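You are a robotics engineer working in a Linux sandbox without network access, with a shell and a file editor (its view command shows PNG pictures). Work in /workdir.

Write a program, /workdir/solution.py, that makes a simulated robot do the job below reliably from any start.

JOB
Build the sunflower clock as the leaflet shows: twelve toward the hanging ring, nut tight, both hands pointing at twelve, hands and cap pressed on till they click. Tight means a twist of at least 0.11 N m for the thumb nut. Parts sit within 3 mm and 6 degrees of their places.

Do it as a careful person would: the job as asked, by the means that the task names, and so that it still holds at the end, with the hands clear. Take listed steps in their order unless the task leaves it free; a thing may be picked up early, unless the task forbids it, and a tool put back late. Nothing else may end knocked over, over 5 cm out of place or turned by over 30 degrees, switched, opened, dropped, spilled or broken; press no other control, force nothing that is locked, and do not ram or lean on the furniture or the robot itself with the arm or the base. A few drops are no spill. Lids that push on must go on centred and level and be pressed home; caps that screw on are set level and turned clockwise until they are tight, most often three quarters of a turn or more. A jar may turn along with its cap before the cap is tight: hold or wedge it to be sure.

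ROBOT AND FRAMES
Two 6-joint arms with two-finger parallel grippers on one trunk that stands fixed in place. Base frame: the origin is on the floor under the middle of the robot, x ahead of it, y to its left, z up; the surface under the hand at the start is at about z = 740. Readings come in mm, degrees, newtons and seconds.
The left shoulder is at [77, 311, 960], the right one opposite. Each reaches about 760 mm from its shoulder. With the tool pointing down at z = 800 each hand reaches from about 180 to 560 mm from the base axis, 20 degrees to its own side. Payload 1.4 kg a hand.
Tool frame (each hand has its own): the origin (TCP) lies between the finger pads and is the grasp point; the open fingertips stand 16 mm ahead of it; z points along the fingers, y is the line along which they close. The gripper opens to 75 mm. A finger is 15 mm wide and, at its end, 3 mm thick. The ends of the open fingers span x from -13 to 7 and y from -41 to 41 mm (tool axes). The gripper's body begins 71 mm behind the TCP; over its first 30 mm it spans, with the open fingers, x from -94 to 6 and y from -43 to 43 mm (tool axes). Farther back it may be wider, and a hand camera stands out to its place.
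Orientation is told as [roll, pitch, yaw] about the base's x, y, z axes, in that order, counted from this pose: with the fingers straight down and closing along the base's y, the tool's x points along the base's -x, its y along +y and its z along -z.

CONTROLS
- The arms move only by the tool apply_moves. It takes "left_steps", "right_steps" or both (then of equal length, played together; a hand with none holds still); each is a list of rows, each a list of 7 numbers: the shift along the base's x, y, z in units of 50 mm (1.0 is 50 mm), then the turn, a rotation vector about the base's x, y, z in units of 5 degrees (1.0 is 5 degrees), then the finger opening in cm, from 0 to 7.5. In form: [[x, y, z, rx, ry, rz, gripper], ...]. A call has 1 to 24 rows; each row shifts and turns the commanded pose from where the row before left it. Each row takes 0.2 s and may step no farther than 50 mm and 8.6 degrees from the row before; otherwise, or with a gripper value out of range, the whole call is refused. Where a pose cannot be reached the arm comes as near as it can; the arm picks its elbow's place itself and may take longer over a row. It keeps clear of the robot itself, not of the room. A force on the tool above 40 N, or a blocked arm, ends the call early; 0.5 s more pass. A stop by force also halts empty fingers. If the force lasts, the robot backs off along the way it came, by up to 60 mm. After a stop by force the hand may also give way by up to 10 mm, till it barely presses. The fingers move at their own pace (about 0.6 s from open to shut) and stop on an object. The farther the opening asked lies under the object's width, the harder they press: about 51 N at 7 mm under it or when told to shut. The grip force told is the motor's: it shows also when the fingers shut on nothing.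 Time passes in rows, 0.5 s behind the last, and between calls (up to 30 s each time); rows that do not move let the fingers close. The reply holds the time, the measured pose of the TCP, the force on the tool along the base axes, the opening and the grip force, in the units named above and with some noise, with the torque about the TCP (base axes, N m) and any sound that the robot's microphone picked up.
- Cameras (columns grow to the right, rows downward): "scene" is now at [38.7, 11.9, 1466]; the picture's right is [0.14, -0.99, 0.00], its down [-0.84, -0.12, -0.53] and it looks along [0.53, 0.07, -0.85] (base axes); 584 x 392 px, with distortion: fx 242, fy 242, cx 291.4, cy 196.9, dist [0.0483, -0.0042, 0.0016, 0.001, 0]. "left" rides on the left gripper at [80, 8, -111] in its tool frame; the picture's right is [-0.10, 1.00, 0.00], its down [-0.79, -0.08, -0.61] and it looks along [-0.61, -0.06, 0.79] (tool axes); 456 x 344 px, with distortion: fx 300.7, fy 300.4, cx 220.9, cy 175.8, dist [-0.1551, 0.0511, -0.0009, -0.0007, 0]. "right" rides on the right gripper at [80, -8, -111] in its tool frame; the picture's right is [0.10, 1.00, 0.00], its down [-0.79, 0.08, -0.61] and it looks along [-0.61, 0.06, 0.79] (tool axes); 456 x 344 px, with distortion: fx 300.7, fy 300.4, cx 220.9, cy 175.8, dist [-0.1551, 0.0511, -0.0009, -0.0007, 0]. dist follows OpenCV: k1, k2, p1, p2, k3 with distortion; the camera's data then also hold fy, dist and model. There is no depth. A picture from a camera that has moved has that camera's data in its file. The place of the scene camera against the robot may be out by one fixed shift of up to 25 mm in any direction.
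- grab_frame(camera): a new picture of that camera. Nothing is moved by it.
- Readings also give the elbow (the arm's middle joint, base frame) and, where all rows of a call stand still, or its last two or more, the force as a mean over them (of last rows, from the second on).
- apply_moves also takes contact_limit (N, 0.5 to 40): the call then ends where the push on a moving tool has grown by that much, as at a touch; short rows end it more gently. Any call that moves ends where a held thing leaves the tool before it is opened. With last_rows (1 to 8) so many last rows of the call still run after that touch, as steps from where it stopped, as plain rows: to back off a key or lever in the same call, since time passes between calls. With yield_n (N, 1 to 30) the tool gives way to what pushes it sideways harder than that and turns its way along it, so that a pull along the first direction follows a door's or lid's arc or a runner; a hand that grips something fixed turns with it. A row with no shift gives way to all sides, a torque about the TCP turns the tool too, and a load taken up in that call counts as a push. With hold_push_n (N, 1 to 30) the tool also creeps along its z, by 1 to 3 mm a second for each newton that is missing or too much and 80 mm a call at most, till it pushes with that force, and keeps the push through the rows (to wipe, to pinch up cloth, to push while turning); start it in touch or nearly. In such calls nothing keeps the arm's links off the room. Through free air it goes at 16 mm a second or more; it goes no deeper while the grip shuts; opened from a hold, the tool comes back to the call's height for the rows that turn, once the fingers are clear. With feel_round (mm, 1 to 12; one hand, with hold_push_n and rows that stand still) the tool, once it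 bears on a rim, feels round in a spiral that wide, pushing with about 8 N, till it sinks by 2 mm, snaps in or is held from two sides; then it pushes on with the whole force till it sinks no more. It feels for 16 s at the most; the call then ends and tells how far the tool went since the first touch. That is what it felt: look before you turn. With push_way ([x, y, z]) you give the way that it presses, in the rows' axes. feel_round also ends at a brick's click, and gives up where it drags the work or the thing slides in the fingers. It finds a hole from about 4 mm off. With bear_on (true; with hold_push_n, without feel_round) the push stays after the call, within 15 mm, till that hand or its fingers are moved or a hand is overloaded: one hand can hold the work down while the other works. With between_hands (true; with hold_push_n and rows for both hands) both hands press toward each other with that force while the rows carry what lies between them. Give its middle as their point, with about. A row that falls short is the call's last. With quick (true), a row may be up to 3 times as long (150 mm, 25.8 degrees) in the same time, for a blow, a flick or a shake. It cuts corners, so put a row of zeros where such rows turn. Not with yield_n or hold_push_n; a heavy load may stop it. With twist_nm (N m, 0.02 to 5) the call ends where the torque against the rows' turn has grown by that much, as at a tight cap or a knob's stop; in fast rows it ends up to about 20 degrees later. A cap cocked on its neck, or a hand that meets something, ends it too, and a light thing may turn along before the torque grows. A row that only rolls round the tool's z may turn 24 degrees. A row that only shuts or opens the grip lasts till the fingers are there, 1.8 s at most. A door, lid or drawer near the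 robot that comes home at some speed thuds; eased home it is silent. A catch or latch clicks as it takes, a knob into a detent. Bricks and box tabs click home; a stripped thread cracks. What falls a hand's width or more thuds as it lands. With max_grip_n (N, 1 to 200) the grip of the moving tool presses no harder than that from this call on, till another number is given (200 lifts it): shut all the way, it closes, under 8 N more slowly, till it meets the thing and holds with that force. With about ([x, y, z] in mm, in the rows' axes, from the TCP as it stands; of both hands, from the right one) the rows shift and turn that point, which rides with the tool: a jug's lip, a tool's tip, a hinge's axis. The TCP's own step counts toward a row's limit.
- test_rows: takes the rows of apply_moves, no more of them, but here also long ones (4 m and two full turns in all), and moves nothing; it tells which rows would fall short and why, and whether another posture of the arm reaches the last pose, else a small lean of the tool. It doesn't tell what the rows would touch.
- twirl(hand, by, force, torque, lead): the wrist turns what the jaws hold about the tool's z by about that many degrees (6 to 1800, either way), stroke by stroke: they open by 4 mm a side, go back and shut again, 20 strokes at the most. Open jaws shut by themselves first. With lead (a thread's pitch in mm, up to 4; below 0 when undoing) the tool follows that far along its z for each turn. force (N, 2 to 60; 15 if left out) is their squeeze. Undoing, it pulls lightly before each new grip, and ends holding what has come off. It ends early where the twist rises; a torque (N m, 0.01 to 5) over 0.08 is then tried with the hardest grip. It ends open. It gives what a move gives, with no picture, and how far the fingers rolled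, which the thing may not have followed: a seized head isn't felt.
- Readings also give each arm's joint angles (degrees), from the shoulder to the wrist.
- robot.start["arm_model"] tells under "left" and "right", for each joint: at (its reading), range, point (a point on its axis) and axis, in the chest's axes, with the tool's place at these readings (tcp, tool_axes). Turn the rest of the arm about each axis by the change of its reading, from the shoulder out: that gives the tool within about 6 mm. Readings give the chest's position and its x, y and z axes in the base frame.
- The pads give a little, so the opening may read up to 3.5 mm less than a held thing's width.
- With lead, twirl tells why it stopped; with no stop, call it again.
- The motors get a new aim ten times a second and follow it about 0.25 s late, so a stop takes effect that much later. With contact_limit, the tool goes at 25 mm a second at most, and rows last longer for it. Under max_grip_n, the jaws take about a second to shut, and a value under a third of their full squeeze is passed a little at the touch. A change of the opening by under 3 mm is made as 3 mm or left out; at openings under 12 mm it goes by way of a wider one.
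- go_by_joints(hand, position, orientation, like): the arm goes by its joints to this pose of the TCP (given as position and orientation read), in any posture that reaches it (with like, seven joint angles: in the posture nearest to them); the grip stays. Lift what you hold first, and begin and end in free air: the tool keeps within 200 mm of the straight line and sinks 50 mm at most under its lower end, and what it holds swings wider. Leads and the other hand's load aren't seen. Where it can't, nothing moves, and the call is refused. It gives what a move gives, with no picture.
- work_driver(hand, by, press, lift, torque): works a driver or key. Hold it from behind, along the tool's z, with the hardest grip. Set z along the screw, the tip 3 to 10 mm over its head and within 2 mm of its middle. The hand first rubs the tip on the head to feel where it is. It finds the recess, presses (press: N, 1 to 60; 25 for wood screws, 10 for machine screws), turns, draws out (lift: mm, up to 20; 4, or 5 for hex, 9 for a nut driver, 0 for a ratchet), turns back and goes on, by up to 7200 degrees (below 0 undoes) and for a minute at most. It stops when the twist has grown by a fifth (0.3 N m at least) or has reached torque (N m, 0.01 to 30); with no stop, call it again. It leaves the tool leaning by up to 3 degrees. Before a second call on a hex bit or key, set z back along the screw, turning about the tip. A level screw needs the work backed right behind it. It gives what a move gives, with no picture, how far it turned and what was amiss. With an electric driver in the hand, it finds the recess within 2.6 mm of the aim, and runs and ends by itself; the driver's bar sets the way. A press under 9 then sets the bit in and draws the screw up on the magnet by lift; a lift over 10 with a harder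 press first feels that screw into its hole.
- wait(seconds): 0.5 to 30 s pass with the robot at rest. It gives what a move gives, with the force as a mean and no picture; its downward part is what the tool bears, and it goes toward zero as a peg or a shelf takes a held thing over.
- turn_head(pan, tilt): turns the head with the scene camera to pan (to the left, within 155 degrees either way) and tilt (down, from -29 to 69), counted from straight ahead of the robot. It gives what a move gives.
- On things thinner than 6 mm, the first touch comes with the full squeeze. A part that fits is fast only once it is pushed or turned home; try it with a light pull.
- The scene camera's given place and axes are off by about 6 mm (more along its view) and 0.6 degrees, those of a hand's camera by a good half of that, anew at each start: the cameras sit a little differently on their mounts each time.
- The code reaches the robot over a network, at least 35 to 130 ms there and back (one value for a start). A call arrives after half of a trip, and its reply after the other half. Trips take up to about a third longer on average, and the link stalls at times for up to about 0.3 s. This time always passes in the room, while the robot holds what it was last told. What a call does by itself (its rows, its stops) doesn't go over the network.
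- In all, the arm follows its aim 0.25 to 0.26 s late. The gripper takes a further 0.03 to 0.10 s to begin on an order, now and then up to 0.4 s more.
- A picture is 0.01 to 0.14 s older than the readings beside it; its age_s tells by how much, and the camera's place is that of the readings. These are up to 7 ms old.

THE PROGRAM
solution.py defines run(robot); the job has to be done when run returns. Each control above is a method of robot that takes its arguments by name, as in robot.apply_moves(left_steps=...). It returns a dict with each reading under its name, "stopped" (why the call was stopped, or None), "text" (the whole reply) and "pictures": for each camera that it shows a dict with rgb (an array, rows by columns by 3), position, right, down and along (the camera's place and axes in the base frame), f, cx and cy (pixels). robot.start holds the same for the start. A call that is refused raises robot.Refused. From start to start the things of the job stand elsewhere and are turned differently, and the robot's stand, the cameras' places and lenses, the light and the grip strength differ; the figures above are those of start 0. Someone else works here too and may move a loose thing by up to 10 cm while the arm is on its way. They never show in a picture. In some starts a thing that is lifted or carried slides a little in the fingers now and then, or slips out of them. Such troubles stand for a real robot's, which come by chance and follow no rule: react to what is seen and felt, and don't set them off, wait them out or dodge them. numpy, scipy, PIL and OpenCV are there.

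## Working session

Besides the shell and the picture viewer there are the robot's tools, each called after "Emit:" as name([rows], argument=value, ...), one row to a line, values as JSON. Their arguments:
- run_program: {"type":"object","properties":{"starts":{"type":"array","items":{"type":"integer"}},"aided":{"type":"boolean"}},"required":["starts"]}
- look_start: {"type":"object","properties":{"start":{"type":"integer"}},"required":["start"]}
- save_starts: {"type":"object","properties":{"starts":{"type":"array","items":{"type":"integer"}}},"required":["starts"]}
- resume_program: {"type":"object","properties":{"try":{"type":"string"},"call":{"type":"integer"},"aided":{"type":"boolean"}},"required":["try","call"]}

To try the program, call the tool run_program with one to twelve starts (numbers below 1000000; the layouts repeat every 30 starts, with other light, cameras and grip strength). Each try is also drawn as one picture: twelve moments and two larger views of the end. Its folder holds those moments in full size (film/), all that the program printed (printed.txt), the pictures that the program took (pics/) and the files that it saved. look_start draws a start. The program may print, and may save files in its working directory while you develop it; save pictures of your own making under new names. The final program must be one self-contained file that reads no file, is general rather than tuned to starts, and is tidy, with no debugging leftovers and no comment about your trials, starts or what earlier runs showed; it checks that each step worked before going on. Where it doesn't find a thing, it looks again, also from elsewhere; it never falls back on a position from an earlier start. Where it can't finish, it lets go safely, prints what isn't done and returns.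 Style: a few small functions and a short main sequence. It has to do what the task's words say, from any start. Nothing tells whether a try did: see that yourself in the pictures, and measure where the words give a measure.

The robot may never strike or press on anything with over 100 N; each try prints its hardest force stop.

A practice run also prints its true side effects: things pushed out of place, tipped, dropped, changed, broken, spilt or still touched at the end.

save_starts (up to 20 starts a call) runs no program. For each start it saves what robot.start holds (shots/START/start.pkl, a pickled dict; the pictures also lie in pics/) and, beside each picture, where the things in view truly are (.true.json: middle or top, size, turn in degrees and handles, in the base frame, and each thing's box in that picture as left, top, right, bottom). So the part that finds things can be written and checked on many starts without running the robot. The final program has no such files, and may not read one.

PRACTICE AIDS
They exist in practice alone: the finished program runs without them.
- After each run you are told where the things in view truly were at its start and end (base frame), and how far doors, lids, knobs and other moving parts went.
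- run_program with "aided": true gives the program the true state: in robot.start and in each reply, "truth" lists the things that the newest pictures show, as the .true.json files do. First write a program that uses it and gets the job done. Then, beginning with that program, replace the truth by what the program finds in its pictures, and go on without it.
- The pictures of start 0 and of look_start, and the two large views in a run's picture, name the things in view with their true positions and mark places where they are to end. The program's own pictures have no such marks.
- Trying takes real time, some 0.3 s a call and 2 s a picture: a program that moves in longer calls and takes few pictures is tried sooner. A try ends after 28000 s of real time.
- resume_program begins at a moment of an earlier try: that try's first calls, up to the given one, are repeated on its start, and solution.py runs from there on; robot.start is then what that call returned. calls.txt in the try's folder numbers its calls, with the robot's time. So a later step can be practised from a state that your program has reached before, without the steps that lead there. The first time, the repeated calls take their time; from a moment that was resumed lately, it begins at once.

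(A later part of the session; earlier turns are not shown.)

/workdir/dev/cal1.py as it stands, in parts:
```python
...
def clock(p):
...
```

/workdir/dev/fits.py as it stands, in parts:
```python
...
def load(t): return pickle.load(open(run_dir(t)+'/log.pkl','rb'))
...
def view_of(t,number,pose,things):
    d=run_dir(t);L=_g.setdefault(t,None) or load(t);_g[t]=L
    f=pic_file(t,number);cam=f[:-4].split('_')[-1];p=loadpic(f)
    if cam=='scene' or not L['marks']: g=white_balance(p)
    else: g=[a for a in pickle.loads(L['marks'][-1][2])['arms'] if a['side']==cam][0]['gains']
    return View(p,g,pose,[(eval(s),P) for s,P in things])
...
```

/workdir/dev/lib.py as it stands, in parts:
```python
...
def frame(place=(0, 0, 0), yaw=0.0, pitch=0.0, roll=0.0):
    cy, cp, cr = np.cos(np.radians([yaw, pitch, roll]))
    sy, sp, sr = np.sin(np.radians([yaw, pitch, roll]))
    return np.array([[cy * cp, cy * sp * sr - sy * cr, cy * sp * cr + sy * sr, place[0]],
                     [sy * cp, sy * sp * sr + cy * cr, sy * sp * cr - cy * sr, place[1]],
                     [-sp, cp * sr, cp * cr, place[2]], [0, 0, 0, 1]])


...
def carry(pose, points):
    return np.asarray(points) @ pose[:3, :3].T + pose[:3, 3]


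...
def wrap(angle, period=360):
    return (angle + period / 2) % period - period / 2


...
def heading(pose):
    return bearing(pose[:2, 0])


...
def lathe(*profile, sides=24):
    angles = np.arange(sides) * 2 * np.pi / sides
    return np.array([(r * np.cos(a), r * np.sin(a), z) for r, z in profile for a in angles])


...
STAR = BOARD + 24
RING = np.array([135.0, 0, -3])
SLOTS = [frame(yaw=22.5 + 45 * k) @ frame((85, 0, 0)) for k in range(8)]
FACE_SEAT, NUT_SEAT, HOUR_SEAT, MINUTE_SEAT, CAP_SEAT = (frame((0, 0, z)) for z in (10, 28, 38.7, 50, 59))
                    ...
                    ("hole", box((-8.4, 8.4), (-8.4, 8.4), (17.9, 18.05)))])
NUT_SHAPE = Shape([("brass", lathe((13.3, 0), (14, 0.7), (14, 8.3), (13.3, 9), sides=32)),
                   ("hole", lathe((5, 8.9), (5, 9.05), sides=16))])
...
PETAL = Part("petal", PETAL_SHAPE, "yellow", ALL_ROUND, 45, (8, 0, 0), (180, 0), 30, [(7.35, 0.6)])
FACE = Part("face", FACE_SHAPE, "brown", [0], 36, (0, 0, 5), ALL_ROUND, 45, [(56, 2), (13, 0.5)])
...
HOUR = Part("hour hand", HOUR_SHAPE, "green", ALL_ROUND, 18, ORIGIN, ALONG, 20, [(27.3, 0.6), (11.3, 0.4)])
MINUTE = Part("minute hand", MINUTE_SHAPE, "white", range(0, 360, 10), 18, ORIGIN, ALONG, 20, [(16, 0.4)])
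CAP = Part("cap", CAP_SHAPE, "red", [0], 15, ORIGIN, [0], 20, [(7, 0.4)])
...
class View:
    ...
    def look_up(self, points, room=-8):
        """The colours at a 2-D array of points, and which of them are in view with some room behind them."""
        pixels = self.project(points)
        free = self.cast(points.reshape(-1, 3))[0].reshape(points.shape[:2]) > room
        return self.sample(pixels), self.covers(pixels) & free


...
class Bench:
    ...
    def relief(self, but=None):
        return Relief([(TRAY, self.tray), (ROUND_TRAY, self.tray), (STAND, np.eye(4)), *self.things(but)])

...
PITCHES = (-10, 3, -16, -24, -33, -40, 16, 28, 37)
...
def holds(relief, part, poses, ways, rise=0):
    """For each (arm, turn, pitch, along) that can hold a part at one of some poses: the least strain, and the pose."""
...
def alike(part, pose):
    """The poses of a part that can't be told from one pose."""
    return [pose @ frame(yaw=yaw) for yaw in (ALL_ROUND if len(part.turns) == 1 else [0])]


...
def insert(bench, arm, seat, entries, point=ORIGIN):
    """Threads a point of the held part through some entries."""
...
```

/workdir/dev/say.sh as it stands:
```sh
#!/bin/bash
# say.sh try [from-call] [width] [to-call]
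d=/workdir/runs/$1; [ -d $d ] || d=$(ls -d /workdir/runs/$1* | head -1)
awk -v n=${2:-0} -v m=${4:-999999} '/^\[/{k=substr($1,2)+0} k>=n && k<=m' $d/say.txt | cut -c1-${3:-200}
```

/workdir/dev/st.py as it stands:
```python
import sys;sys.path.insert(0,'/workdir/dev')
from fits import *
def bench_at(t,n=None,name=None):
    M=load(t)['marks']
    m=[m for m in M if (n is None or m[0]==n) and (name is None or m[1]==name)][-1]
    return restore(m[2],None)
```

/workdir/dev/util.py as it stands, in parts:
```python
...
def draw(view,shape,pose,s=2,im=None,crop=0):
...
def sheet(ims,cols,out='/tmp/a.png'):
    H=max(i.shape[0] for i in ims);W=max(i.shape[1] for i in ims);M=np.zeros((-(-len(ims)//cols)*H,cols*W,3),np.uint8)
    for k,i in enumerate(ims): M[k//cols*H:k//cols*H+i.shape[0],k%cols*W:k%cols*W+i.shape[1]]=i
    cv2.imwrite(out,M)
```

```bash
cd /workdir/dev && cat > /tmp/q.py <<'E'
import sys;sys.path.insert(0,'/workdir/dev')
from st import *
b=bench_at('038_start81',739)
for a in b.arms: a.errors=np.zeros(9)
b.loose=[]
import functools
@functools.cache
def rel(x,y,h):
    b.clock.pose=frame((x,y,STAR),h); return b.relief()
def xmax(part,seat,arm,y,h,pitches=None):
    ways=list(itertools.product([arm],part.turns,pitches or [p for p in PITCHES if abs(p)<part.lean]))
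    lo,hi=380,540
    ok=lambda x: holds(rel(x,y,h),part,alike(part,frame((x,y,STAR),h)@seat),ways,part.entries[0][0]+5)
    if not ok(lo): return 0
    while hi-lo>3:
        m=(lo+hi)//2
        if ok(m): lo=m
        else: hi=m
    return lo
L,R=b.arms
for h in (0,10,20,-10):
  for y in (-10,10,30,50,70):
    s=lambda k,a: xmax(PETAL,SLOTS[k],a,y,h)
    print(h,y,'s0 L',s(0,L),'R',s(0,R),'| s7 L',s(7,L),'R',s(7,R),'| s6 R',s(6,R),'s1 L',s(1,L),'| s5 L',s(5,L),'s4 L',s(4,L),'| hour R',xmax(HOUR,HOUR_SEAT,R,y,h),'min R',xmax(MINUTE,MINUTE_SEAT,R,y,h),'cap L',xmax(CAP,CAP_SEAT,L,y,h),'face R',xmax(FACE,FACE_SEAT,R,y,h),flush=True)
E
time python3 /tmp/q.py
```

```text
0 -10 s0 L 450 R 445 | s7 L 430 R 462 | s6 R 492 s1 L 485 | s5 L 457 s4 L 537 | hour R 490 min R 490 cap L 505 face R 537
0 10 s0 L 462 R 430 | s7 L 445 R 450 | s6 R 485 s1 L 492 | s5 L 472 s4 L 537 | hour R 510 min R 510 cap L 525 face R 537
0 30 s0 L 475 R 412 | s7 L 460 R 435 | s6 R 477 s1 L 502 | s5 L 487 s4 L 537 | hour R 497 min R 497 cap L 537 face R 537
0 50 s0 L 487 R 395 | s7 L 472 R 417 | s6 R 470 s1 L 510 | s5 L 502 s4 L 537 | hour R 472 min R 472 cap L 537 face R 537
0 70 s0 L 495 R 0 | s7 L 482 R 400 | s6 R 462 s1 L 520 | s5 L 515 s4 L 537 | hour R 445 min R 445 cap L 537 face R 537
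10 -10 s0 L 455 R 445 | s7 L 432 R 457 | s6 R 482 s1 L 520 | s5 L 452 s4 L 537 | hour R 492 min R 492 cap L 515 face R 537
10 10 s0 L 467 R 427 | s7 L 447 R 442 | s6 R 470 s1 L 522 | s5 L 467 s4 L 537 | hour R 477 min R 477 cap L 522 face R 537
10 30 s0 L 480 R 412 | s7 L 462 R 427 | s6 R 457 s1 L 525 | s5 L 482 s4 L 537 | hour R 462 min R 462 cap L 530 face R 537
10 50 s0 L 492 R 392 | s7 L 472 R 412 | s6 R 442 s1 L 530 | s5 L 497 s4 L 537 | hour R 445 min R 445 cap L 535 face R 537
10 70 s0 L 500 R 0 | s7 L 485 R 392 | s6 R 430 s1 L 532 | s5 L 507 s4 L 537 | hour R 440 min R 440 cap L 537 face R 537
20 -10 s0 L 460 R 445 | s7 L 437 R 452 | s6 R 477 s1 L 537 | s5 L 445 s4 L 477 | hour R 495 min R 495 cap L 505 face R 537
20 10 s0 L 472 R 427 | s7 L 452 R 440 | s6 R 462 s1 L 537 | s5 L 462 s4 L 502 | hour R 480 min R 480 cap L 512 face R 537
20 30 s0 L 485 R 410 | s7 L 465 R 422 | s6 R 450 s1 L 537 | s5 L 477 s4 L 525 | hour R 465 min R 465 cap L 530 face R 537
20 50 s0 L 497 R 390 | s7 L 477 R 405 | s6 R 432 s1 L 537 | s5 L 490 s4 L 537 | hour R 447 min R 447 cap L 537 face R 537
20 70 s0 L 505 R 0 | s7 L 487 R 387 | s6 R 417 s1 L 537 | s5 L 502 s4 L 537 | hour R 427 min R 427 cap L 537 face R 537
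-10 -10 s0 L 442 R 447 | s7 L 427 R 467 | s6 R 522 s1 L 470 | s5 L 462 s4 L 537 | hour R 512 min R 512 cap L 505 face R 537
-10 10 s0 L 457 R 432 | s7 L 445 R 455 | s6 R 520 s1 L 482 | s5 L 480 s4 L 537 | hour R 490 min R 490 cap L 512 face R 537
-10 30 s0 L 470 R 417 | s7 L 457 R 440 | s6 R 517 s1 L 495 | s5 L 495 s4 L 537 | hour R 467 min R 467 cap L 530 face R 537
-10 50 s0 L 482 R 397 | s7 L 472 R 422 | s6 R 512 s1 L 505 | s5 L 507 s4 L 537 | hour R 440 min R 440 cap L 537 face R 537
-10 70 s0 L 492 R 0 | s7 L 482 R 405 | s6 R 507 s1 L 512 | s5 L 520 s4 L 537 | hour R 412 min R 412 cap L 537 face R 537
real	0m9.068s
user	0m8.028s
sys	0m1.212s
```

```bash
cd /workdir/dev && cat > ring.py <<'E'
import sys
from fits import *
def contrasts(view, clock):
    circles = np.array([lathe((radius, 0)) + RING for radius in (12, 5, 19)])
    shifted = np.vstack([circles + (x, y, 0) for x in (-2, 0, 2) for y in (-2, 0, 2)])
    def contrast(pose):
        rgb, seen = view.look_up(carry(pose, shifted))
        on, inside, outside = np.moveaxis(rgb[..., 2].reshape(9, 3, -1), 1, 0)
        return np.mean(on - np.maximum(inside, outside), axis=1).max() * seen.mean()
    return np.array([contrast(clock @ frame(yaw=yaw)) for yaw in range(0, 360, 45)])
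if __name__=='__main__':
  for t in sys.argv[1:]:
    L=load(t);F=[f for f in L['fits'] if f['n']<=40 and f['shape']=='BACK_SHAPE']
    best={f['n']:f for f in F}
    tr=[l[3]['truth'] for l in L['log'] if l[3].get('truth')][0]
    h=[x['yaw']+90 for x in tr if x['name']=='clock back'][0]
    out=[]
    for n,f in best.items():
        v=view_of(t,*f['views'][0]);P=f['pose']@frame(yaw=45*round(wrap(h-heading(f['pose']))/45))
        c=contrasts(v,P);out.append(f"{'S' if v.rgb.shape[0]>344 else ''}{c[0]*100:.0f}/{c[1:].max()*100:.0f}")
    print(t,' '.join(out))
E
python3 ring.py $(ls ../runs | grep "^03[68]")
```

```text
036_start32 S22/-1 8/-0 10/-0 6/-0 3/-1 13/-2 29/0 3/-0 -7/-2 S22/-1 S22/-1
036_start34 S20/-0 11/-0 17/-0 9/-0 2/-1 17/-0 27/-1 5/0 -3/-1 S20/-0 S20/-0
036_start37 S17/-1 5/-0 9/-0 2/-0 3/-1 7/-0 21/-0 1/-0 -8/-1 S17/-1 S17/-1
036_start42 S16/-1 4/-0 9/-0 5/-0 2/-2 7/-0 15/-0 3/-0 -4/-1 S16/-1 S16/-1
036_start43 S21/-1 6/-0 9/-0 8/-0 2/-1 8/-1 13/-0 -0/-0 -9/-1 S21/-1 S21/-1
036_start44 S20/-1 17/0 14/-0 12/-0 -1/-1 16/-0 22/0 4/-1 -6/-1 S20/-0 S19/-0
036_start46 S14/-1 5/-0 1/-2 1/-0 5/-1 7/-0 6/0 1/-0 -10/-2 S14/-1 S15/-1
036_start47 S13/-1 8/-1 7/-0 4/-0 1/-1 10/-0 17/-0 0/-0 -3/-0 S12/-1 S12/-1
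036_start49 S15/-1 8/-1 12/0 9/-0 18/0 17/-0 26/-1 4/-0 2/-2 S15/-0 S15/-1
036_start51 S13/-1 7/-0 10/-0 4/-0 3/-1 4/-1 13/-0 -1/-0 -5/-2 S13/-1 S13/-1
036_start53 S21/-1 15/-1 13/-0 17/-0 17/-1 21/-0 23/0 14/-0 11/-2 S21/-1 S21/-1
036_start59 S16/-1 10/0 14/-1 21/-0 37/-1 19/-0 25/-1 -0/-0 19/-1 S17/-1 S17/-1
038_start61 S17/-1 14/0 19/-0 11/-0 6/-1 14/0 19/0 4/0 -3/0 S17/-1 S17/-1
038_start62 S28/-1 13/0 13/-0 12/-0 1/-1 16/-1 26/-1 3/-0 -0/-1 S28/-1 S28/-1
038_start64 S14/-1 12/-0 11/0 8/-0 4/-0 13/-0 8/-1 13/-0 -0/-2 S13/-0 S13/-0
038_start72 S8/-1 3/-0 6/-0 -0/-0 -0/-1 -7/-0 -8/-0 -8/1 -10/-0 S-7/-1 S-7/-1
038_start73 S12/-1 9/-0 9/0 6/-0 9/-1 10/-0 20/-0 1/0 -3/-2 S12/-1 S12/-1
038_start74 S13/-1 7/-2 6/-0 10/-0 0/-2 8/-0 12/0 0/-1 -5/-1 S12/-1 S12/-1
038_start76 S17/-1 10/-0 5/-2 7/-0 13/-1 14/-0 12/0 8/-0 -13/-2 S17/-1 S17/-1
038_start77 S16/-1 9/-0 13/-0 13/-0 11/-1 15/-0 22/-0 4/-0 -8/-1 S17/-1 S17/-1
038_start79 S20/-1 11/-0 12/0 3/-0 4/-1 17/-0 25/0 4/1 -9/-1 S22/-1 S23/-1
038_start81 S17/-2 8/-0 8/0 5/-0 1/-1 5/-0 13/-0 -0/0 -4/-1 S15/-1 S16/-1
038_start83 S19/-1 17/-1 17/0 6/-0 24/-1 26/-0 24/-0 19/-0 10/-1 S19/-1 S19/-1
038_start89 S16/-1 22/0 14/-3 23/-0 41/-1 8/-0 15/-1 -0/-0 7/-1 S15/-1 S16/-2
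```

```bash
cd /workdir/dev && cat > /tmp/q.py <<'E'
import sys;sys.path.insert(0,'/workdir/dev')
from ring import *
ims=[]
for t in ('038_start72','038_start81'):
    L=load(t);F=[f for f in L['fits'] if f['n']<=40 and f['shape']=='BACK_SHAPE']
    best={f['n']:f for f in F}
    ns=list(best)
    for n in (ns[0],ns[1],ns[5],ns[6],ns[-1]):
        f=best[n];v=view_of(t,*f['views'][0]);P=f['pose']@frame(yaw=45*round(wrap(0-heading(f['pose']))/45))
        x,y=np.meshgrid(np.arange(170,90,-.35),np.arange(40,-40,-.35),indexing='ij')
        rgb,seen=v.look_up(carry(P,np.stack([x,y,0*x-3],-1)))
        im=np.uint8(rgb*255).copy(); cv2.circle(im,(114,100),34,(255,0,255),1); ims.append(im)
sheet(ims,5)
E
python3 /tmp/q.py
```

```text
(no output)
```

View /tmp/a.png

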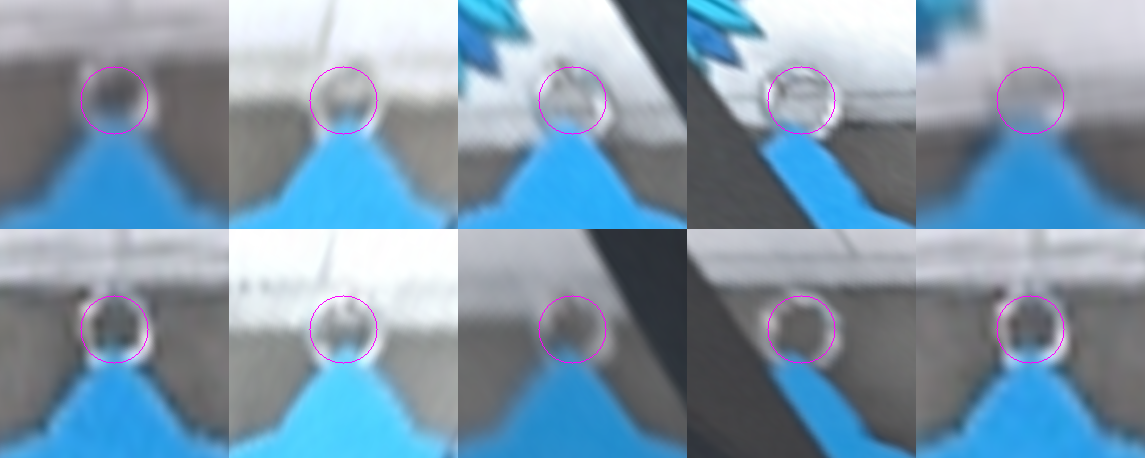

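```bash
cd /workdir/dev && for t in 83 62 74 79; do echo == $t; grep -B4 "seated.*nut" ../runs/038_start$t/say.txt | grep -v errors | cut -c1-250; done
```

```text
== 83
[935 1188s]   clock [453.3   1.  774.9 -94.5] d [ 0.1  0.1  0.8 -0.1 -0.2 -0.9] tilt 0.23 share 0.92 true [450.0, -10.0, 794.0] 175.0 tilt 0
[935 1188s]   dial None clock [453.3   1.  774.9 -94.5]
[935 1188s]   located clock back[453.3   1.  774.6 -94.5] tilt 0.19 true [450.0, -10.0, 794.0] 175.0 tilt 0
[935 1188s]   seated False thumb nut [ 0.3  0.2 -0.1 -0.1 -0.2  0.1] share 0.33 TRUE [-0.  -0.  -0.5] yaw -131 tilt 0
--
[954 1217s]   clock [ 455.5   -2.4  774.5 -109.8] d [  3.    2.4   0.7   0.3  -0.2 -15.8] tilt 0.22 share 0.96 true [451.0, -11.0, 794.0] 160.0 tilt 0
[954 1217s]   dial None clock [ 455.5   -2.4  774.5 -109.8]
[954 1217s]   located clock back[ 455.6   -2.3  774.3 -109.8] tilt 0.16 true [451.0, -11.0, 794.0] 160.0 tilt 0
[954 1217s]   seated True thumb nut [-0.2  0.9 -1.4 -0.4 -0.2 -0.3] share 0.69 TRUE [-0.6 -0.3 -0.5] yaw -142 tilt 0
--
[1170 1453s]   seated True petal [-1.4  1.6 -0.3 -0.8 -0.4  1.7] share 0.96 TRUE [-0.8  0.6  0. ] yaw 1 tilt 0
[1170 1453s]   seated True petal [ 0.   0.5 -0.2 -0.4 -0.2  0.2] share 1.0 TRUE [ 0.2 -0.8  0. ] yaw 0 tilt 0
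[1170 1453s]   seated True face [ 0.1  1.1 -0.8 -0.   0.   0.3] share 0.92 TRUE [-0.6 -0.3 -0. ] yaw -3 tilt 0
[1170 1453s]   seated True hour hand [ 0.3  0.7  0.3 -0.1 -0.2  0. ] share 0.84 TRUE [-0.3  0.1  0.8] yaw -1 tilt 0
[1170 1453s]   seated True minute hand [ 0.2  0.   0.1 -0.3 -0.1  0.5] share 0.86 TRUE [-0.5 -0.6  0.5] yaw 0 tilt 0
== 62
[786 1034s]   clock [442.4   7.  775.    1.3] d [-1.1 -2.1  0.8 -0.4 -0.  -0.4] tilt 0.29 share 0.74 true [457.0, 10.0, 794.0] -88.0 tilt 0
[786 1034s]   dial None clock [442.4   7.  775.    1.3]
[786 1034s]   located clock back[442.5   7.  774.8   1.3] tilt 0.24 true [457.0, 10.0, 794.0] -88.0 tilt 0
[786 1034s]   seated False thumb nut [-0.2 -1.2 -0.   0.  -0.   0.1] share 0.39 TRUE [ 0.   0.4 -0.5] yaw -4 tilt 0
--
[806 1063s]   clock [442.5   6.8 775.1  -1.8] d [-1.1 -2.7  0.9 -0.3 -0.1 -3.6] tilt 0.05 share 0.93 true [457.0, 10.0, 794.0] -92.0 tilt 0
[806 1063s]   dial None clock [442.5   6.8 775.1  -1.8]
[806 1063s]   located clock back[442.4   6.9 774.8  -1.8] tilt 0.03 true [457.0, 10.0, 794.0] -92.0 tilt 0
[806 1063s]   seated True thumb nut [ 0.7  0.1 -0.6  0.2  0.6  0.1] share 0.73 TRUE [-1.  -0.5 -0.5] yaw -4 tilt 0
--
[981 1229s]   seated True petal [-1.2 -0.1 -0.5 -1.1  0.3 -0.4] share 0.98 TRUE [ 0.2 -0.5  0. ] yaw -0 tilt 0
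[981 1229s]   seated True petal [-1.  -0.2 -0.2 -0.6 -0.  -0.1] share 1.0 TRUE [-0.5 -1.1  0. ] yaw -0 tilt 0
[981 1229s]   seated True face [ 1.2 -0.2 -1.6  0.1  0.1 -0.2] share 0.84 TRUE [-1.   0.5 -0. ] yaw 0 tilt 0
[981 1229s]   seated True hour hand [ 0.7 -0.   0.2  0.2 -0.1 -0.3] share 0.92 TRUE [-0.5  0.1  0.8] yaw 0 tilt 0
[981 1229s]   seated True minute hand [-0.2  0.4  0.2 -0.1 -0.7  0.2] share 0.99 TRUE [-0.5  0.5  0.5] yaw 0 tilt 0
== 74
[853 1131s]   clock [455.4  22.4 774.7  -0.4] d [ 1.   0.1  0.1 -0.2  0.3 -2.1] tilt 0.35 share 0.93 true [465.0, 23.0, 794.0] -90.0 tilt 0
[853 1131s]   dial None clock [455.4  22.4 774.7  -0.4]
[853 1131s]   located clock back[455.5  22.2 774.6  -0.4] tilt 0.29 true [465.0, 23.0, 794.0] -90.0 tilt 0
[853 1131s]   seated False thumb nut [-2.3 -2.3  0.6 -0.2  0.5  0.1] share 0.79 TRUE [0.  0.  4.5] yaw -63 tilt 0
--
[953 1299s]   clock [454.9  22.4 775.   -0.2] d [-0.9 -0.   0.6 -0.5  0.  -0.6] tilt 0.29 share 0.88 true [465.0, 24.0, 794.0] -89.0 tilt 0
[953 1299s]   dial None clock [454.9  22.4 775.   -0.2]
[953 1299s]   located clock back[455.   22.5 774.8  -0.2] tilt 0.23 true [465.0, 24.0, 794.0] -89.0 tilt 0
[953 1299s]   seated False thumb nut [-0.1 -0.8  0.2  0.1 -0.2  0.2] share 0.32 TRUE [ 0.   0.2 -0.5] yaw 110 tilt 0
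--
[971 1328s]   clock [458.3  23.8 774.8 -56.8] d [  3.    1.    0.9  -0.1  -0.4 -57.1] tilt 0.18 share 0.94 true [464.0, 16.0, 794.0] -146.0 tilt 0
[971 1328s]   dial None clock [458.3  23.8 774.8 -56.8]
[971 1328s]   located clock back[458.3  23.9 774.6 -56.8] tilt 0.13 true [464.0, 16.0, 794.0] -146.0 tilt 0
[971 1328s]   seated True thumb nut [-0.1  0.3 -0.7  0.1  0.4 -0.3] share 0.62 TRUE [-0.2 -0.2 -0.5] yaw 110 tilt 0
--
[1164 1568s]   seated True petal [ 1.6  0.1  0.3 -0.1 -0.5 -0.2] share 1.0 TRUE [ 1.  -0.7  0. ] yaw -0 tilt 0
[1164 1568s]   seated True petal [ 0.6  0.  -0.6 -1.4 -0.5 -1. ] share 0.97 TRUE [ 0.8 -1.2  0. ] yaw -0 tilt 0
[1164 1568s]   seated True face [ 1.4  0.5 -1.3  0.1 -0.  -0.1] share 0.87 TRUE [-0.2 -0.2 -0. ] yaw 4 tilt 0
[1164 1568s]   seated True hour hand [ 0.9  0.9  0.1  0.1  0.3 -1.6] share 0.92 TRUE [-0.2  1.4  0.8] yaw 2 tilt 0
[1164 1568s]   seated True minute hand [0.1 0.  0.1 0.  0.  0.4] share 0.91 TRUE [0.1 0.5 0.5] yaw 0 tilt 0
== 79
[801 1080s]   clock [445.6  13.1 774.3 -22. ] d [ -0.3   0.1   0.6  -0.3  -0.3 -24.5] tilt 0.11 share 0.92 true [456.0, 11.0, 794.0] -112.0 tilt 0
[801 1080s]   dial None clock [445.6  13.1 774.3 -22. ]
[801 1080s]   located clock back[445.6  13.1 774.2 -22. ] tilt 0.08 true [456.0, 11.0, 794.0] -112.0 tilt 0
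[801 1080s]   seated True thumb nut [ 0.9  0.2 -1.  -0.2  0.6 -0. ] share 0.85 TRUE [-0.1  0.5 -0.5] yaw -49 tilt 0
--
[933 1220s]   seated True petal [-0.8 -0.1 -0.6 -1.1 -0.3 -0.8] share 0.9 TRUE [-0.1 -0.2  0. ] yaw -0 tilt 0
[933 1220s]   seated True petal [-0.5  0.2 -0.5 -0.8  0.6 -0.5] share 0.97 TRUE [-1.3 -0.3  0. ] yaw -1 tilt 0
[933 1220s]   seated True face [ 0.5 -0.2 -0.8  0.  -0.   0.3] share 0.94 TRUE [-0.1  0.5 -0. ] yaw 1 tilt 0
[933 1220s]   seated True hour hand [ 1.  -0.2  0.1  0.2 -0.5  2.7] share 0.91 TRUE [-0.3  0.2  0.8] yaw 1 tilt 0
[933 1220s]   seated True minute hand [ 0.1 -0.6 -0.   0.1  0.1  0.5] share 0.97 TRUE [0.1 1.2 0.5] yaw 1 tilt 0
```

```bash
cd /workdir/dev && s(){ ./say.sh $1 $2 400 $3 | grep "stroke" | sed 's/grip [0-9.]*//; s/\[(\[[0-9., -]*, \([0-9.]*\)\], /nut \1 /' | cut -c1-190; }; echo 74; s 038_start74 825 853; echo; s 038_start74 935 972; echo 62; s 038_start62 770 806
```

```text
74
[831 1096s]    stroke 68 tw 0.1 Tz 0.04 lag [-0.1  1.7  0.3 -2.4 -0.7 -0.9] w 26.4 F [-4.3  3.6  3.5]  tip [-0.9 -0.7 31.8] head 1.63 nut 812.0 -132.0, 0)]
[832 1098s]    stroke 36 tw 0.15 Tz 0.08 lag [-0.2  1.8  0.1 -2.2 -0.5 -1.2] w 26.4 F [-5.5  3.1  2.4]  tip [-1.1 -0.9 31.8] head 1.63 nut 812.0 -132.0, 0)]
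[833 1099s]    stroke 4 tw 0.19 Tz 0.12 lag [-0.2  1.8 -0.  -2.  -0.6 -1.5] w 26.4 F [-1.2  0.5  3.1]  tip [-1.3 -1.1 31.5] head 1.63 nut 812.0 -132.0, 0)]
[834 1101s]    stroke -28 tw 0.17 Tz 0.1 lag [-0.1  1.8  1.4 -0.3 -0.7 -1.4] w 26.4 F [-1.8  0.4  7.1]  tip [-1.3 -0.7 31.4] head 1.63 nut 812.0 -132.0, 0)]
[835 1103s]    stroke -60 tw 0.16 Tz 0.08 lag [-0.3 -1.2  0.5  0.6 -0.4 -1.4] w 26.4 F [ 2.5 -2.6  1. ]  tip [-0.5 -1.2 32.6] head 1.63 nut 812.0 -132.0, 0)]
[836 1105s]    stroke -92 tw 0.18 Tz 0.08 lag [-0.3 -1.2  0.5  0.7 -0.2 -1.5] w 26.4 F [ 8.  -4.9  1.6]  tip [-0.4 -1.4 32.7] head 1.63 nut 812.0 -132.0, 0)]
[839 1112s]    stroke 100 tw -0.12 Tz -0.06 lag [ 0.4 -2.   0.6  0.9 -0.4  1. ] w 46.2 F [ 7.1 -5.8 -1.2]  tip [-1.4 -2.1 36.1] head 1.63 nut 812.0 -132.0, 0)]
[845 1119s]    stroke 68 tw 0.17 Tz 0.09 lag [-0.   1.7 -0.8 -1.1 -0.8 -1.4] w 26.7 F [-6.2  3.7 -0.4]  tip [-1.2 -1.2 27.1] head 1.69 nut 811.0 38.0, 0)]
[846 1121s]    stroke 36 tw 0.21 Tz 0.09 lag [-0.2  1.7 -0.9 -1.1 -0.6 -1.9] w 26.7 F [-5.1  4.6  0.8]  tip [-1.6 -1.1 26.7] head 1.69 nut 811.0 38.0, 0)]
[847 1122s]    stroke 4 tw 0.23 Tz 0.14 lag [-0.3  1.6 -0.7 -1.1 -0.5 -1.9] w 26.7 F [-9.   6.1  1.8]  tip [-1.1 -1.  26.9] head 1.69 nut 811.0 38.0, 0)]
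[848 1124s]    stroke -28 tw 0.22 Tz 0.12 lag [-0.3 -1.9  0.7  0.6 -0.6 -1.8] w 26.7 F [ 3.2 -1.4 -2.5]  tip [-0.6 -0.5 28.2] head 1.69 nut 811.0 38.0, 0)]
[849 1126s]    stroke -60 tw 0.26 Tz 0.16 lag [-0.3 -1.7  0.5  1.1 -0.7 -2.1] w 26.7 F [ 7.9 -5.7 -0.3]  tip [-0.2 -0.6 28.3] head 1.69 nut 811.0 38.0, 0)]
[850 1128s]    stroke -92 tw 0.27 Tz 0.2 lag [-0.2 -1.9  0.7  0.8 -0.5 -2. ] w 26.7 F [ 2.6 -2.4 -4. ]  tip [-0.7 -0.3 28. ] head 1.69 nut 811.0 38.0, 0)]

[935 1270s]    stroke 36 tw 0.14 Tz 0.08 lag [-0.1  2.1 -1.  -2.  -0.4 -1.2] w 26.4 F [-7.4  4.   2. ]  tip [-3.2 -1.  30.9] head 0.31 nut 806.0 -33.0, 0)]
[936 1272s]    stroke 4 tw 0.15 Tz 0.04 lag [-0.2  2.1 -1.  -2.  -0.6 -1.5] w 26.4 F [-8.7  5.8  2.3]  tip [-2.7 -0.2 30.8] head 0.31 nut 806.0 -33.0, 0)]
[937 1273s]    stroke -28 tw 0.16 Tz 0.08 lag [-0.2  2.1  0.9 -0.1 -0.8 -1.4] w 26.4 F [-2.4  1.8  6.2]  tip [-2.2  0.8 30.4] head 0.31 nut 806.0 -33.0, 0)]
[938 1275s]    stroke -60 tw 0.16 Tz 0.09 lag [-0.3 -1.4  1.2 -0.1 -0.6 -1.3] w 26.4 F [ 5.5 -3.4  0.6]  tip [-0.5  0.6 31.8] head 0.31 nut 806.0 -33.0, 0)]
[939 1277s]    stroke -92 tw 0.17 Tz 0.1 lag [-0.4 -1.4  1.4 -0.1 -0.5 -1.4] w 26.4 F [ 6.6 -4.9  0. ]  tip [ 0.2  0.2 31.7] head 0.31 nut 806.0 -33.0, 0)]
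[942 1285s]    stroke 100 tw -0.15 Tz -0.05 lag [ 0.3 -2.   0.7  1.1 -0.3  1.4] w 46.5 F [ 7.6 -5.4 -1.4]  tip [-1.4 -1.5 33.2] head 0.31 nut 806.0 -33.0, 0)]
[947 1291s]    stroke 68 tw 0.13 Tz 0.09 lag [-0.1  1.7 -0.4 -2.2 -0.3 -0.9] w 26.4 F [-4.7  3.6  1.9]  tip [-3.  -1.7 29.8] head 0.37 nut 806.0 136.0, 0)]
[948 1292s]    stroke 36 tw 0.27 Tz 0.17 lag [-0.1  1.8 -0.6 -2.3 -0.5 -2.2] w 26.4 F [-5.1  4.2  2. ]  tip [-3.6 -1.3 29.5] head 0.37 nut 806.0 136.0, 0)]
[949 1294s]    stroke 4 tw 0.38 Tz 0.27 lag [-0.3  1.8 -0.7 -2.1 -0.5 -2.8] w 26.4 F [-4.9  3.   2.9]  tip [-2.7 -0.4 29.4] head 0.37 nut 806.0 136.0, 0)]
[950 1296s]    stroke -28 tw 0.67 Tz 0.56 lag [-0.6  1.9  1.1  0.2 -0.2 -4.5] w 26.4 F [ 2.5 -2.9  6.7]  tip [-2.  -0.2 29.1] head 0.37 nut 806.0 136.0, 0)]
[963 1319s]    stroke 100 tw -0.13 Tz -0.05 lag [ 0.4 -1.9  0.5  0.9 -0.7  1.2] w 45.6 F [ 7.1 -5.6 -0.9]  tip [-3.1  0.2 31.7] head -0.17 nut 805.0 21.0, 0)]
[967 1324s]    stroke 68 tw 0.53 Tz 0.5 lag [-0.2  1.8 -0.4 -2.3 -0.7 -3.2] w 26.4 F [-8.2  4.7  2.3]  tip [-1.2 -1.4 30.1] head 0.32 nut 805.0 21.0, 0)]
[968 1325s]    stroke 36 tw 0.57 Tz 0.54 lag [-0.6  1.9 -0.6 -2.  -0.9 -3.5] w 26.4 F [-6.3  5.   2.8]  tip [ 1.   1.  30.1] head 0.32 nut 805.0 21.0, 0)]
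62
[770 1010s]    stroke -28 tw 0.21 Tz 0.12 lag [-0.2  1.9  1.3  0.3 -0.3 -1.7] w 26.8 F [-0.9  0.7  6.4]  tip [-2.3 -1.  30.3] head 1.75 nut 806.0 -146.0, 0)]
[771 1012s]    stroke -60 tw 0.17 Tz 0.09 lag [-0.5 -1.1  0.9  0.7 -0.1 -1.4] w 26.8 F [ 4.3 -3.7  0.3]  tip [-0.7 -0.6 32.1] head 1.75 nut 806.0 -146.0, 0)]
[772 1014s]    stroke -92 tw 0.18 Tz 0.09 lag [-0.3 -1.1  0.8  1.  -0.5 -1.6] w 26.8 F [ 6.6 -4.2  1.3]  tip [-0.2 -1.  31.6] head 1.75 nut 806.0 -146.0, 0)]
[775 1021s]    stroke 100 tw -0.1 Tz 0.0 lag [ 0.3 -1.6 -0.1  1.2 -0.8  1.2] w 45.7 F [ 5.  -5.2 -1.2]  tip [-4.4  2.5 32.9] head 1.75 nut 806.0 -146.0, 0)]
[780 1026s]    stroke 68 tw 0.13 Tz 0.07 lag [-0.1  2.  -1.  -1.7 -0.4 -1.1] w 26.5 F [-7.5  5.3  2.6]  tip [-1.  -2.3 30.8] head 1.75 nut 806.0 23.0, 0)]
[781 1028s]    stroke 36 tw 0.26 Tz 0.16 lag [-0.2  1.9 -0.8 -2.  -0.2 -2.1] w 26.5 F [-7.4  4.4  2.5]  tip [-1.6 -2.6 30.9] head 1.75 nut 806.0 23.0, 0)]
[782 1029s]    stroke 4 tw 0.43 Tz 0.34 lag [-0.3  1.9  1.2 -1.8 -0.2 -2.9] w 26.5 F [ 5.2 -4.   8.6]  tip [-1.9 -2.6 30.6] head 1.75 nut 806.0 23.0, 0)]
[783 1031s]    stroke -28 tw 0.46 Tz 0.35 lag [-0.4  1.9  1.1  0.8 -0.2 -3.2] w 26.8 F [ 2.2 -2.3  6.3]  tip [-1.8 -2.  29.7] head 1.75 nut 806.0 23.0, 0)]
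[796 1053s]    stroke 100 tw -0.15 Tz -0.1 lag [ 0.4 -1.7 -0.1  0.6 -0.7  1.1] w 45.9 F [ 3.4 -3.  -1.4]  tip [-5.4  1.8 32.6] head 1.2 nut 805.0 -92.0, 0)]
[802 1059s]    stroke 68 tw 0.47 Tz 0.41 lag [-0.2  1.8 -0.8 -1.2 -0.6 -3. ] w 26.6 F [-4.8  2.6  2. ]  tip [-0.7 -2.9 29. ] head 1.75 nut 805.0 -92.0, 0)]
[803 1060s]    stroke 36 tw 0.46 Tz 0.36 lag [-0.6  1.8 -0.7 -0.3 -0.7 -3.2] w 26.5 F [-4.9  3.2  1.3]  tip [ 4.  -3.2 28.9] head 1.75 nut 805.0 -92.0, 0)]
```

```bash
cd /workdir/dev && cat > /tmp/q.py <<'E'
import sys;sys.path.insert(0,'/workdir/dev')
from fits import *
ims=[]
for t,n in (('038_start83',935),('038_start83',954),('038_start62',786),('038_start62',806),('038_start74',953),('038_start74',853)):
    f=[f for f in load(t)['fits'] if f['n']==n and f['shape']=='NUT_SHAPE'][-1]
    v=view_of(t,*f['views'][0]);im=draw(v,NUT_SHAPE,f['pose'],5.,crop=80)[::-1,::-1].copy()
    cv2.putText(im,f"{n} {f['share']:.2f}",(4,16),0,.55,(255,0,255),2);ims.append(im)
sheet(ims,3)
E
python3 /tmp/q.py
```

```text
(no output)
```

View /tmp/a.png

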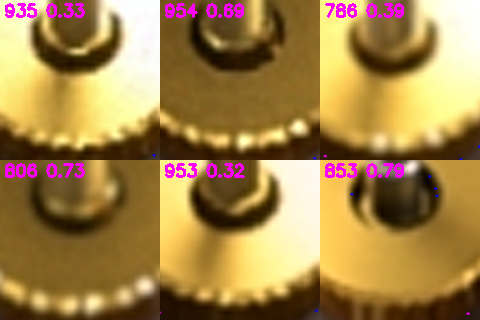

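```bash
cd /workdir/dev && for t in 77 61; do echo == $t; grep -B7 "passed its limit" ../runs/038_start$t/say.txt | head -9 | cut -c1-220; done; for t in 79 89 74 62; do echo == $t; grep -B6 "MISSED.*\(not where\|did not get down\|sit right\)" ../runs/038_start$t/say.txt | cut -c1-200; done
```

```text
== 77
[701 944s]   sight petal[ 311.1 -147.7  738.3 -119.7] 0.99
[702 945s]      edge [ -1.3    0.4  -16.43] 0.0 z -28.07 sh 0.99 lag [ 0.2  1.2  0.  -0.7  0.5 -0.6] F [ 0.3 -0.8  2.7]
[703 946s]      edge [-0.46  0.99  0.  ] 0.0 z -28.26 sh 0.99 lag [ 0.   1.2  0.  -0.6  0.7 -0.6] F [-1.  -1.1  2.4]
[704 947s]      edge [-0.77  0.55  0.  ] 0.0 z -28.54 sh 0.99 lag [-0.1  1.2 -0.   0.6  0.8 -0.6] F [-1.4 -1.6  2.2]
[705 948s]      edge [ 0  0 -5] 0.0 z -33.44 sh 0.99 lag [-0.   1.2  0.  -1.2  0.6 -0.6] F [-1.2 -1.9  3.7]
[706 949s]      edge [ 0  0 -5] 0.0 z -33.64 sh 0.99 lag [-0.   2.2  0.  -2.1  0.6 -0.5] F [-2.5 -1.3  8.5]
[707 950s]      edge [ 0  0 -5] 0.0 z -33.95 sh 0.99 lag [-0.   3.2 -0.  -2.2  0.7 -0.4] F [-4.9 -1.8 14. ]
[708 951s]    >> apply_moves stopped in row 1 (right hand): the force on the tool passed its limit at 40 N (the readings are from after the stop); the commanded pose is now the measured one
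[708 951s]   MISSED in pick the right arm was stopped: stopped in row 1 (right hand): the force on the tool passed its limit at 40 N (the readings are from after the stop); the commanded pose is now the measured one
== 61
[205 305s]   -> move R tool[ 292.8 -139.5  753.5   61.2] lean 10 to[ 295.  -133.9  740.  -120. ]
[205 305s] lift  petal[ 297.  -131.8  736.7 -118.8] R [ 292.8 -139.5  753.5 -118.8]
[207 308s]   sight petal[ 295.2 -132.5  738.7 -120. ] 0.96
[208 309s]      edge [ -4.05  -2.54 -13.05] 0.0 z -27.28 sh 0.96 lag [ 0.   0.7 -0.  -0.6  0.8  0.7] F [-1.6 -1.4  2.3]
[209 310s]      edge [ 0  0 -5] 0.0 z -30.99 sh 0.96 lag [-0.   0.9  0.  -0.3  0.7  0.7] F [ 0.1 -0.7  2.7]
[210 311s]      edge [ 0  0 -5] 0.0 z -33.09 sh 0.96 lag [ 0.   1.6 -0.  -1.1  0.8  0.6] F [-2.7 -1.1  5.9]
[211 312s]      edge [ 0  0 -5] 0.0 z -33.39 sh 0.96 lag [-0.1  2.6  0.  -2.   0.8  0.7] F [-2.7 -0.2 10.8]
[212 313s]    >> apply_moves stopped in row 2 (right hand): the force on the tool passed its limit at 40 N (the readings are from after the stop); the commanded pose is now the measured one
[212 313s]   MISSED in pick the right arm was stopped: stopped in row 2 (right hand): the force on the tool passed its limit at 40 N (the readings are from after the stop); the commanded pose is now the measured one
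== 79
[424 539s]   -> drag L tool[728.  498.8 758.2 -73.3] lean 55 to[652.  360.6 763.5  96. ]
[424 539s] drag petal[727.7 473.8 745.3 -76.7] L [728.  498.8 758.2 106.7] [652.  360.6 763.5  96. ]
[425 543s]    poke tip [741.3 500.8 775.7] aimed [740.  504.5 774. ] F [-13.3  -3.4   3.6]
[426 546s]    poke tip [745.6 503.5 749.4] aimed [740.  504.5 743. ] F [-12.3  -3.6   4.8]
[428 552s]    poke tip [671.  375.5 749.2] aimed [658.5 363.3 734. ] F [ 3.4  2.4 -1.2]
[429 554s]    poke tip [672.8 366.9 775.7] aimed [671.  375.5 779.2] F [-1.8  0.1 -2.9]
[432 558s]   MISSED in locate the petal is not where it was
== 89
[347 465s]   -> drag L tool[649.7 488.3 762.4 -72.1] lean 33 to[500.3 489.4 764.5 113.5]
[347 465s] drag petal[614.7 493.9 748.9 -78.2] L [649.7 488.3 762.4 107.9] [500.3 489.4 764.5 113.5]
[348 469s]    poke tip [656.1 494.9 774.3] aimed [657.3 492.9 774. ] F [-10.6  -1.    1.8]
[349 471s]    poke tip [664.5 495.8 750.4] aimed [657.3 492.9 743. ] F [-6.  -1.4  2.7]
[351 478s]    poke tip [522.3 494.9 750.3] aimed [503.3 492.9 734. ] F [6.6 1.7 0.2]
[352 480s]    poke tip [524.  497.7 783.4] aimed [522.3 494.9 780.3] F [-0.7 -1.4 -3.8]
[355 485s]   MISSED in locate the petal is not where it was
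== 74
[148 216s]      edge [ 1.26 -0.15  0.  ] 0.0 z 6.54 sh 0.85 lag [-0.   1.1 -0.  -0.7  0.6  0.6] F [-0.4  0.   1.9]
[150 217s]      edge [-0.73  0.69  0.  ] 0.0 z 6.34 sh 0.81 lag [0.1 1.1 0.1 0.5 0.4 0.5] F [-4.6  2.5  0.3]
[151 217s]   lower -> True
[152 219s] mount  L [ 78.5 -32.5   0.  -22.5]
[155 222s]   clock [455.7  21.8 775.7   2.5] d [ 1.3 -0.3  1.5 -0.2 -0.4 -0.1] tilt 0.19 share 0.97 true [465.0, 23.0, 794.0] -87.0 tilt 0
[155 222s]   seated False petal [ 3.9  0.2 -0.1  0.3 -0.1  0.1] share 0.98 TRUE [3. 0. 0.] yaw -0 tilt 0
[155 222s]   MISSED in mount the petal does not sit right
--
[600 768s]   -> drag L tool[715.6 568.6 758.2 -67.6] lean 55 to[639.3 430.9 763.5 102.9]
[600 768s] drag petal[719.5 543.7 749.4 141.7] L [715.6 568.6 758.2 112.4] [639.3 430.9 763.5 102.9]
[601 772s]    poke tip [729.7 569.1 777.2] aimed [727.  575.5 774. ] F [-12.   -3.6   4.1]
[602 774s]    poke tip [734.5 574.7 756.5] aimed [727.  575.5 743. ] F [-11.4  -4.7   4.7]
[604 781s]    poke tip [657.7 443.9 751. ] aimed [645.5 434.3 734. ] F [ 3.7  1.5 -0.9]
[605 782s]    poke tip [660.2 438.8 782.3] aimed [657.7 443.9 781. ] F [ 0.1  0.6 -4.2]
[608 788s]   MISSED in locate the petal is not where it was
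== 62
[509 656s]   located clock back[444.6   8.9 772.9   1.4] tilt 0.07 true [457.0, 10.0, 794.0] -88.0 tilt 0
[509 656s] fetch  face[ 692.7 -211.3  745.3  -85. ] [444.6   8.9 782.9   1.4]
[512 661s]   located face[ 689.9 -209.   746.   -85.2] tilt 0.34 true [689.0, -211.0, 758.0] -176.0 tilt 0
[512 661s]   -> set R tool[ 681.  -209.7  767.2    4.9] lean 40 to[444.6   8.9 782.9   1.4]
[512 661s] lift  face[ 689.9 -209.   746.   -85.2] R [ 681.  -209.7  767.2 -175.1]
[514 664s]   sight face[ 689.7 -207.5  746.4  -84.7] 0.97
[514 664s]   MISSED in pick the fingers did not get down beside the face
```

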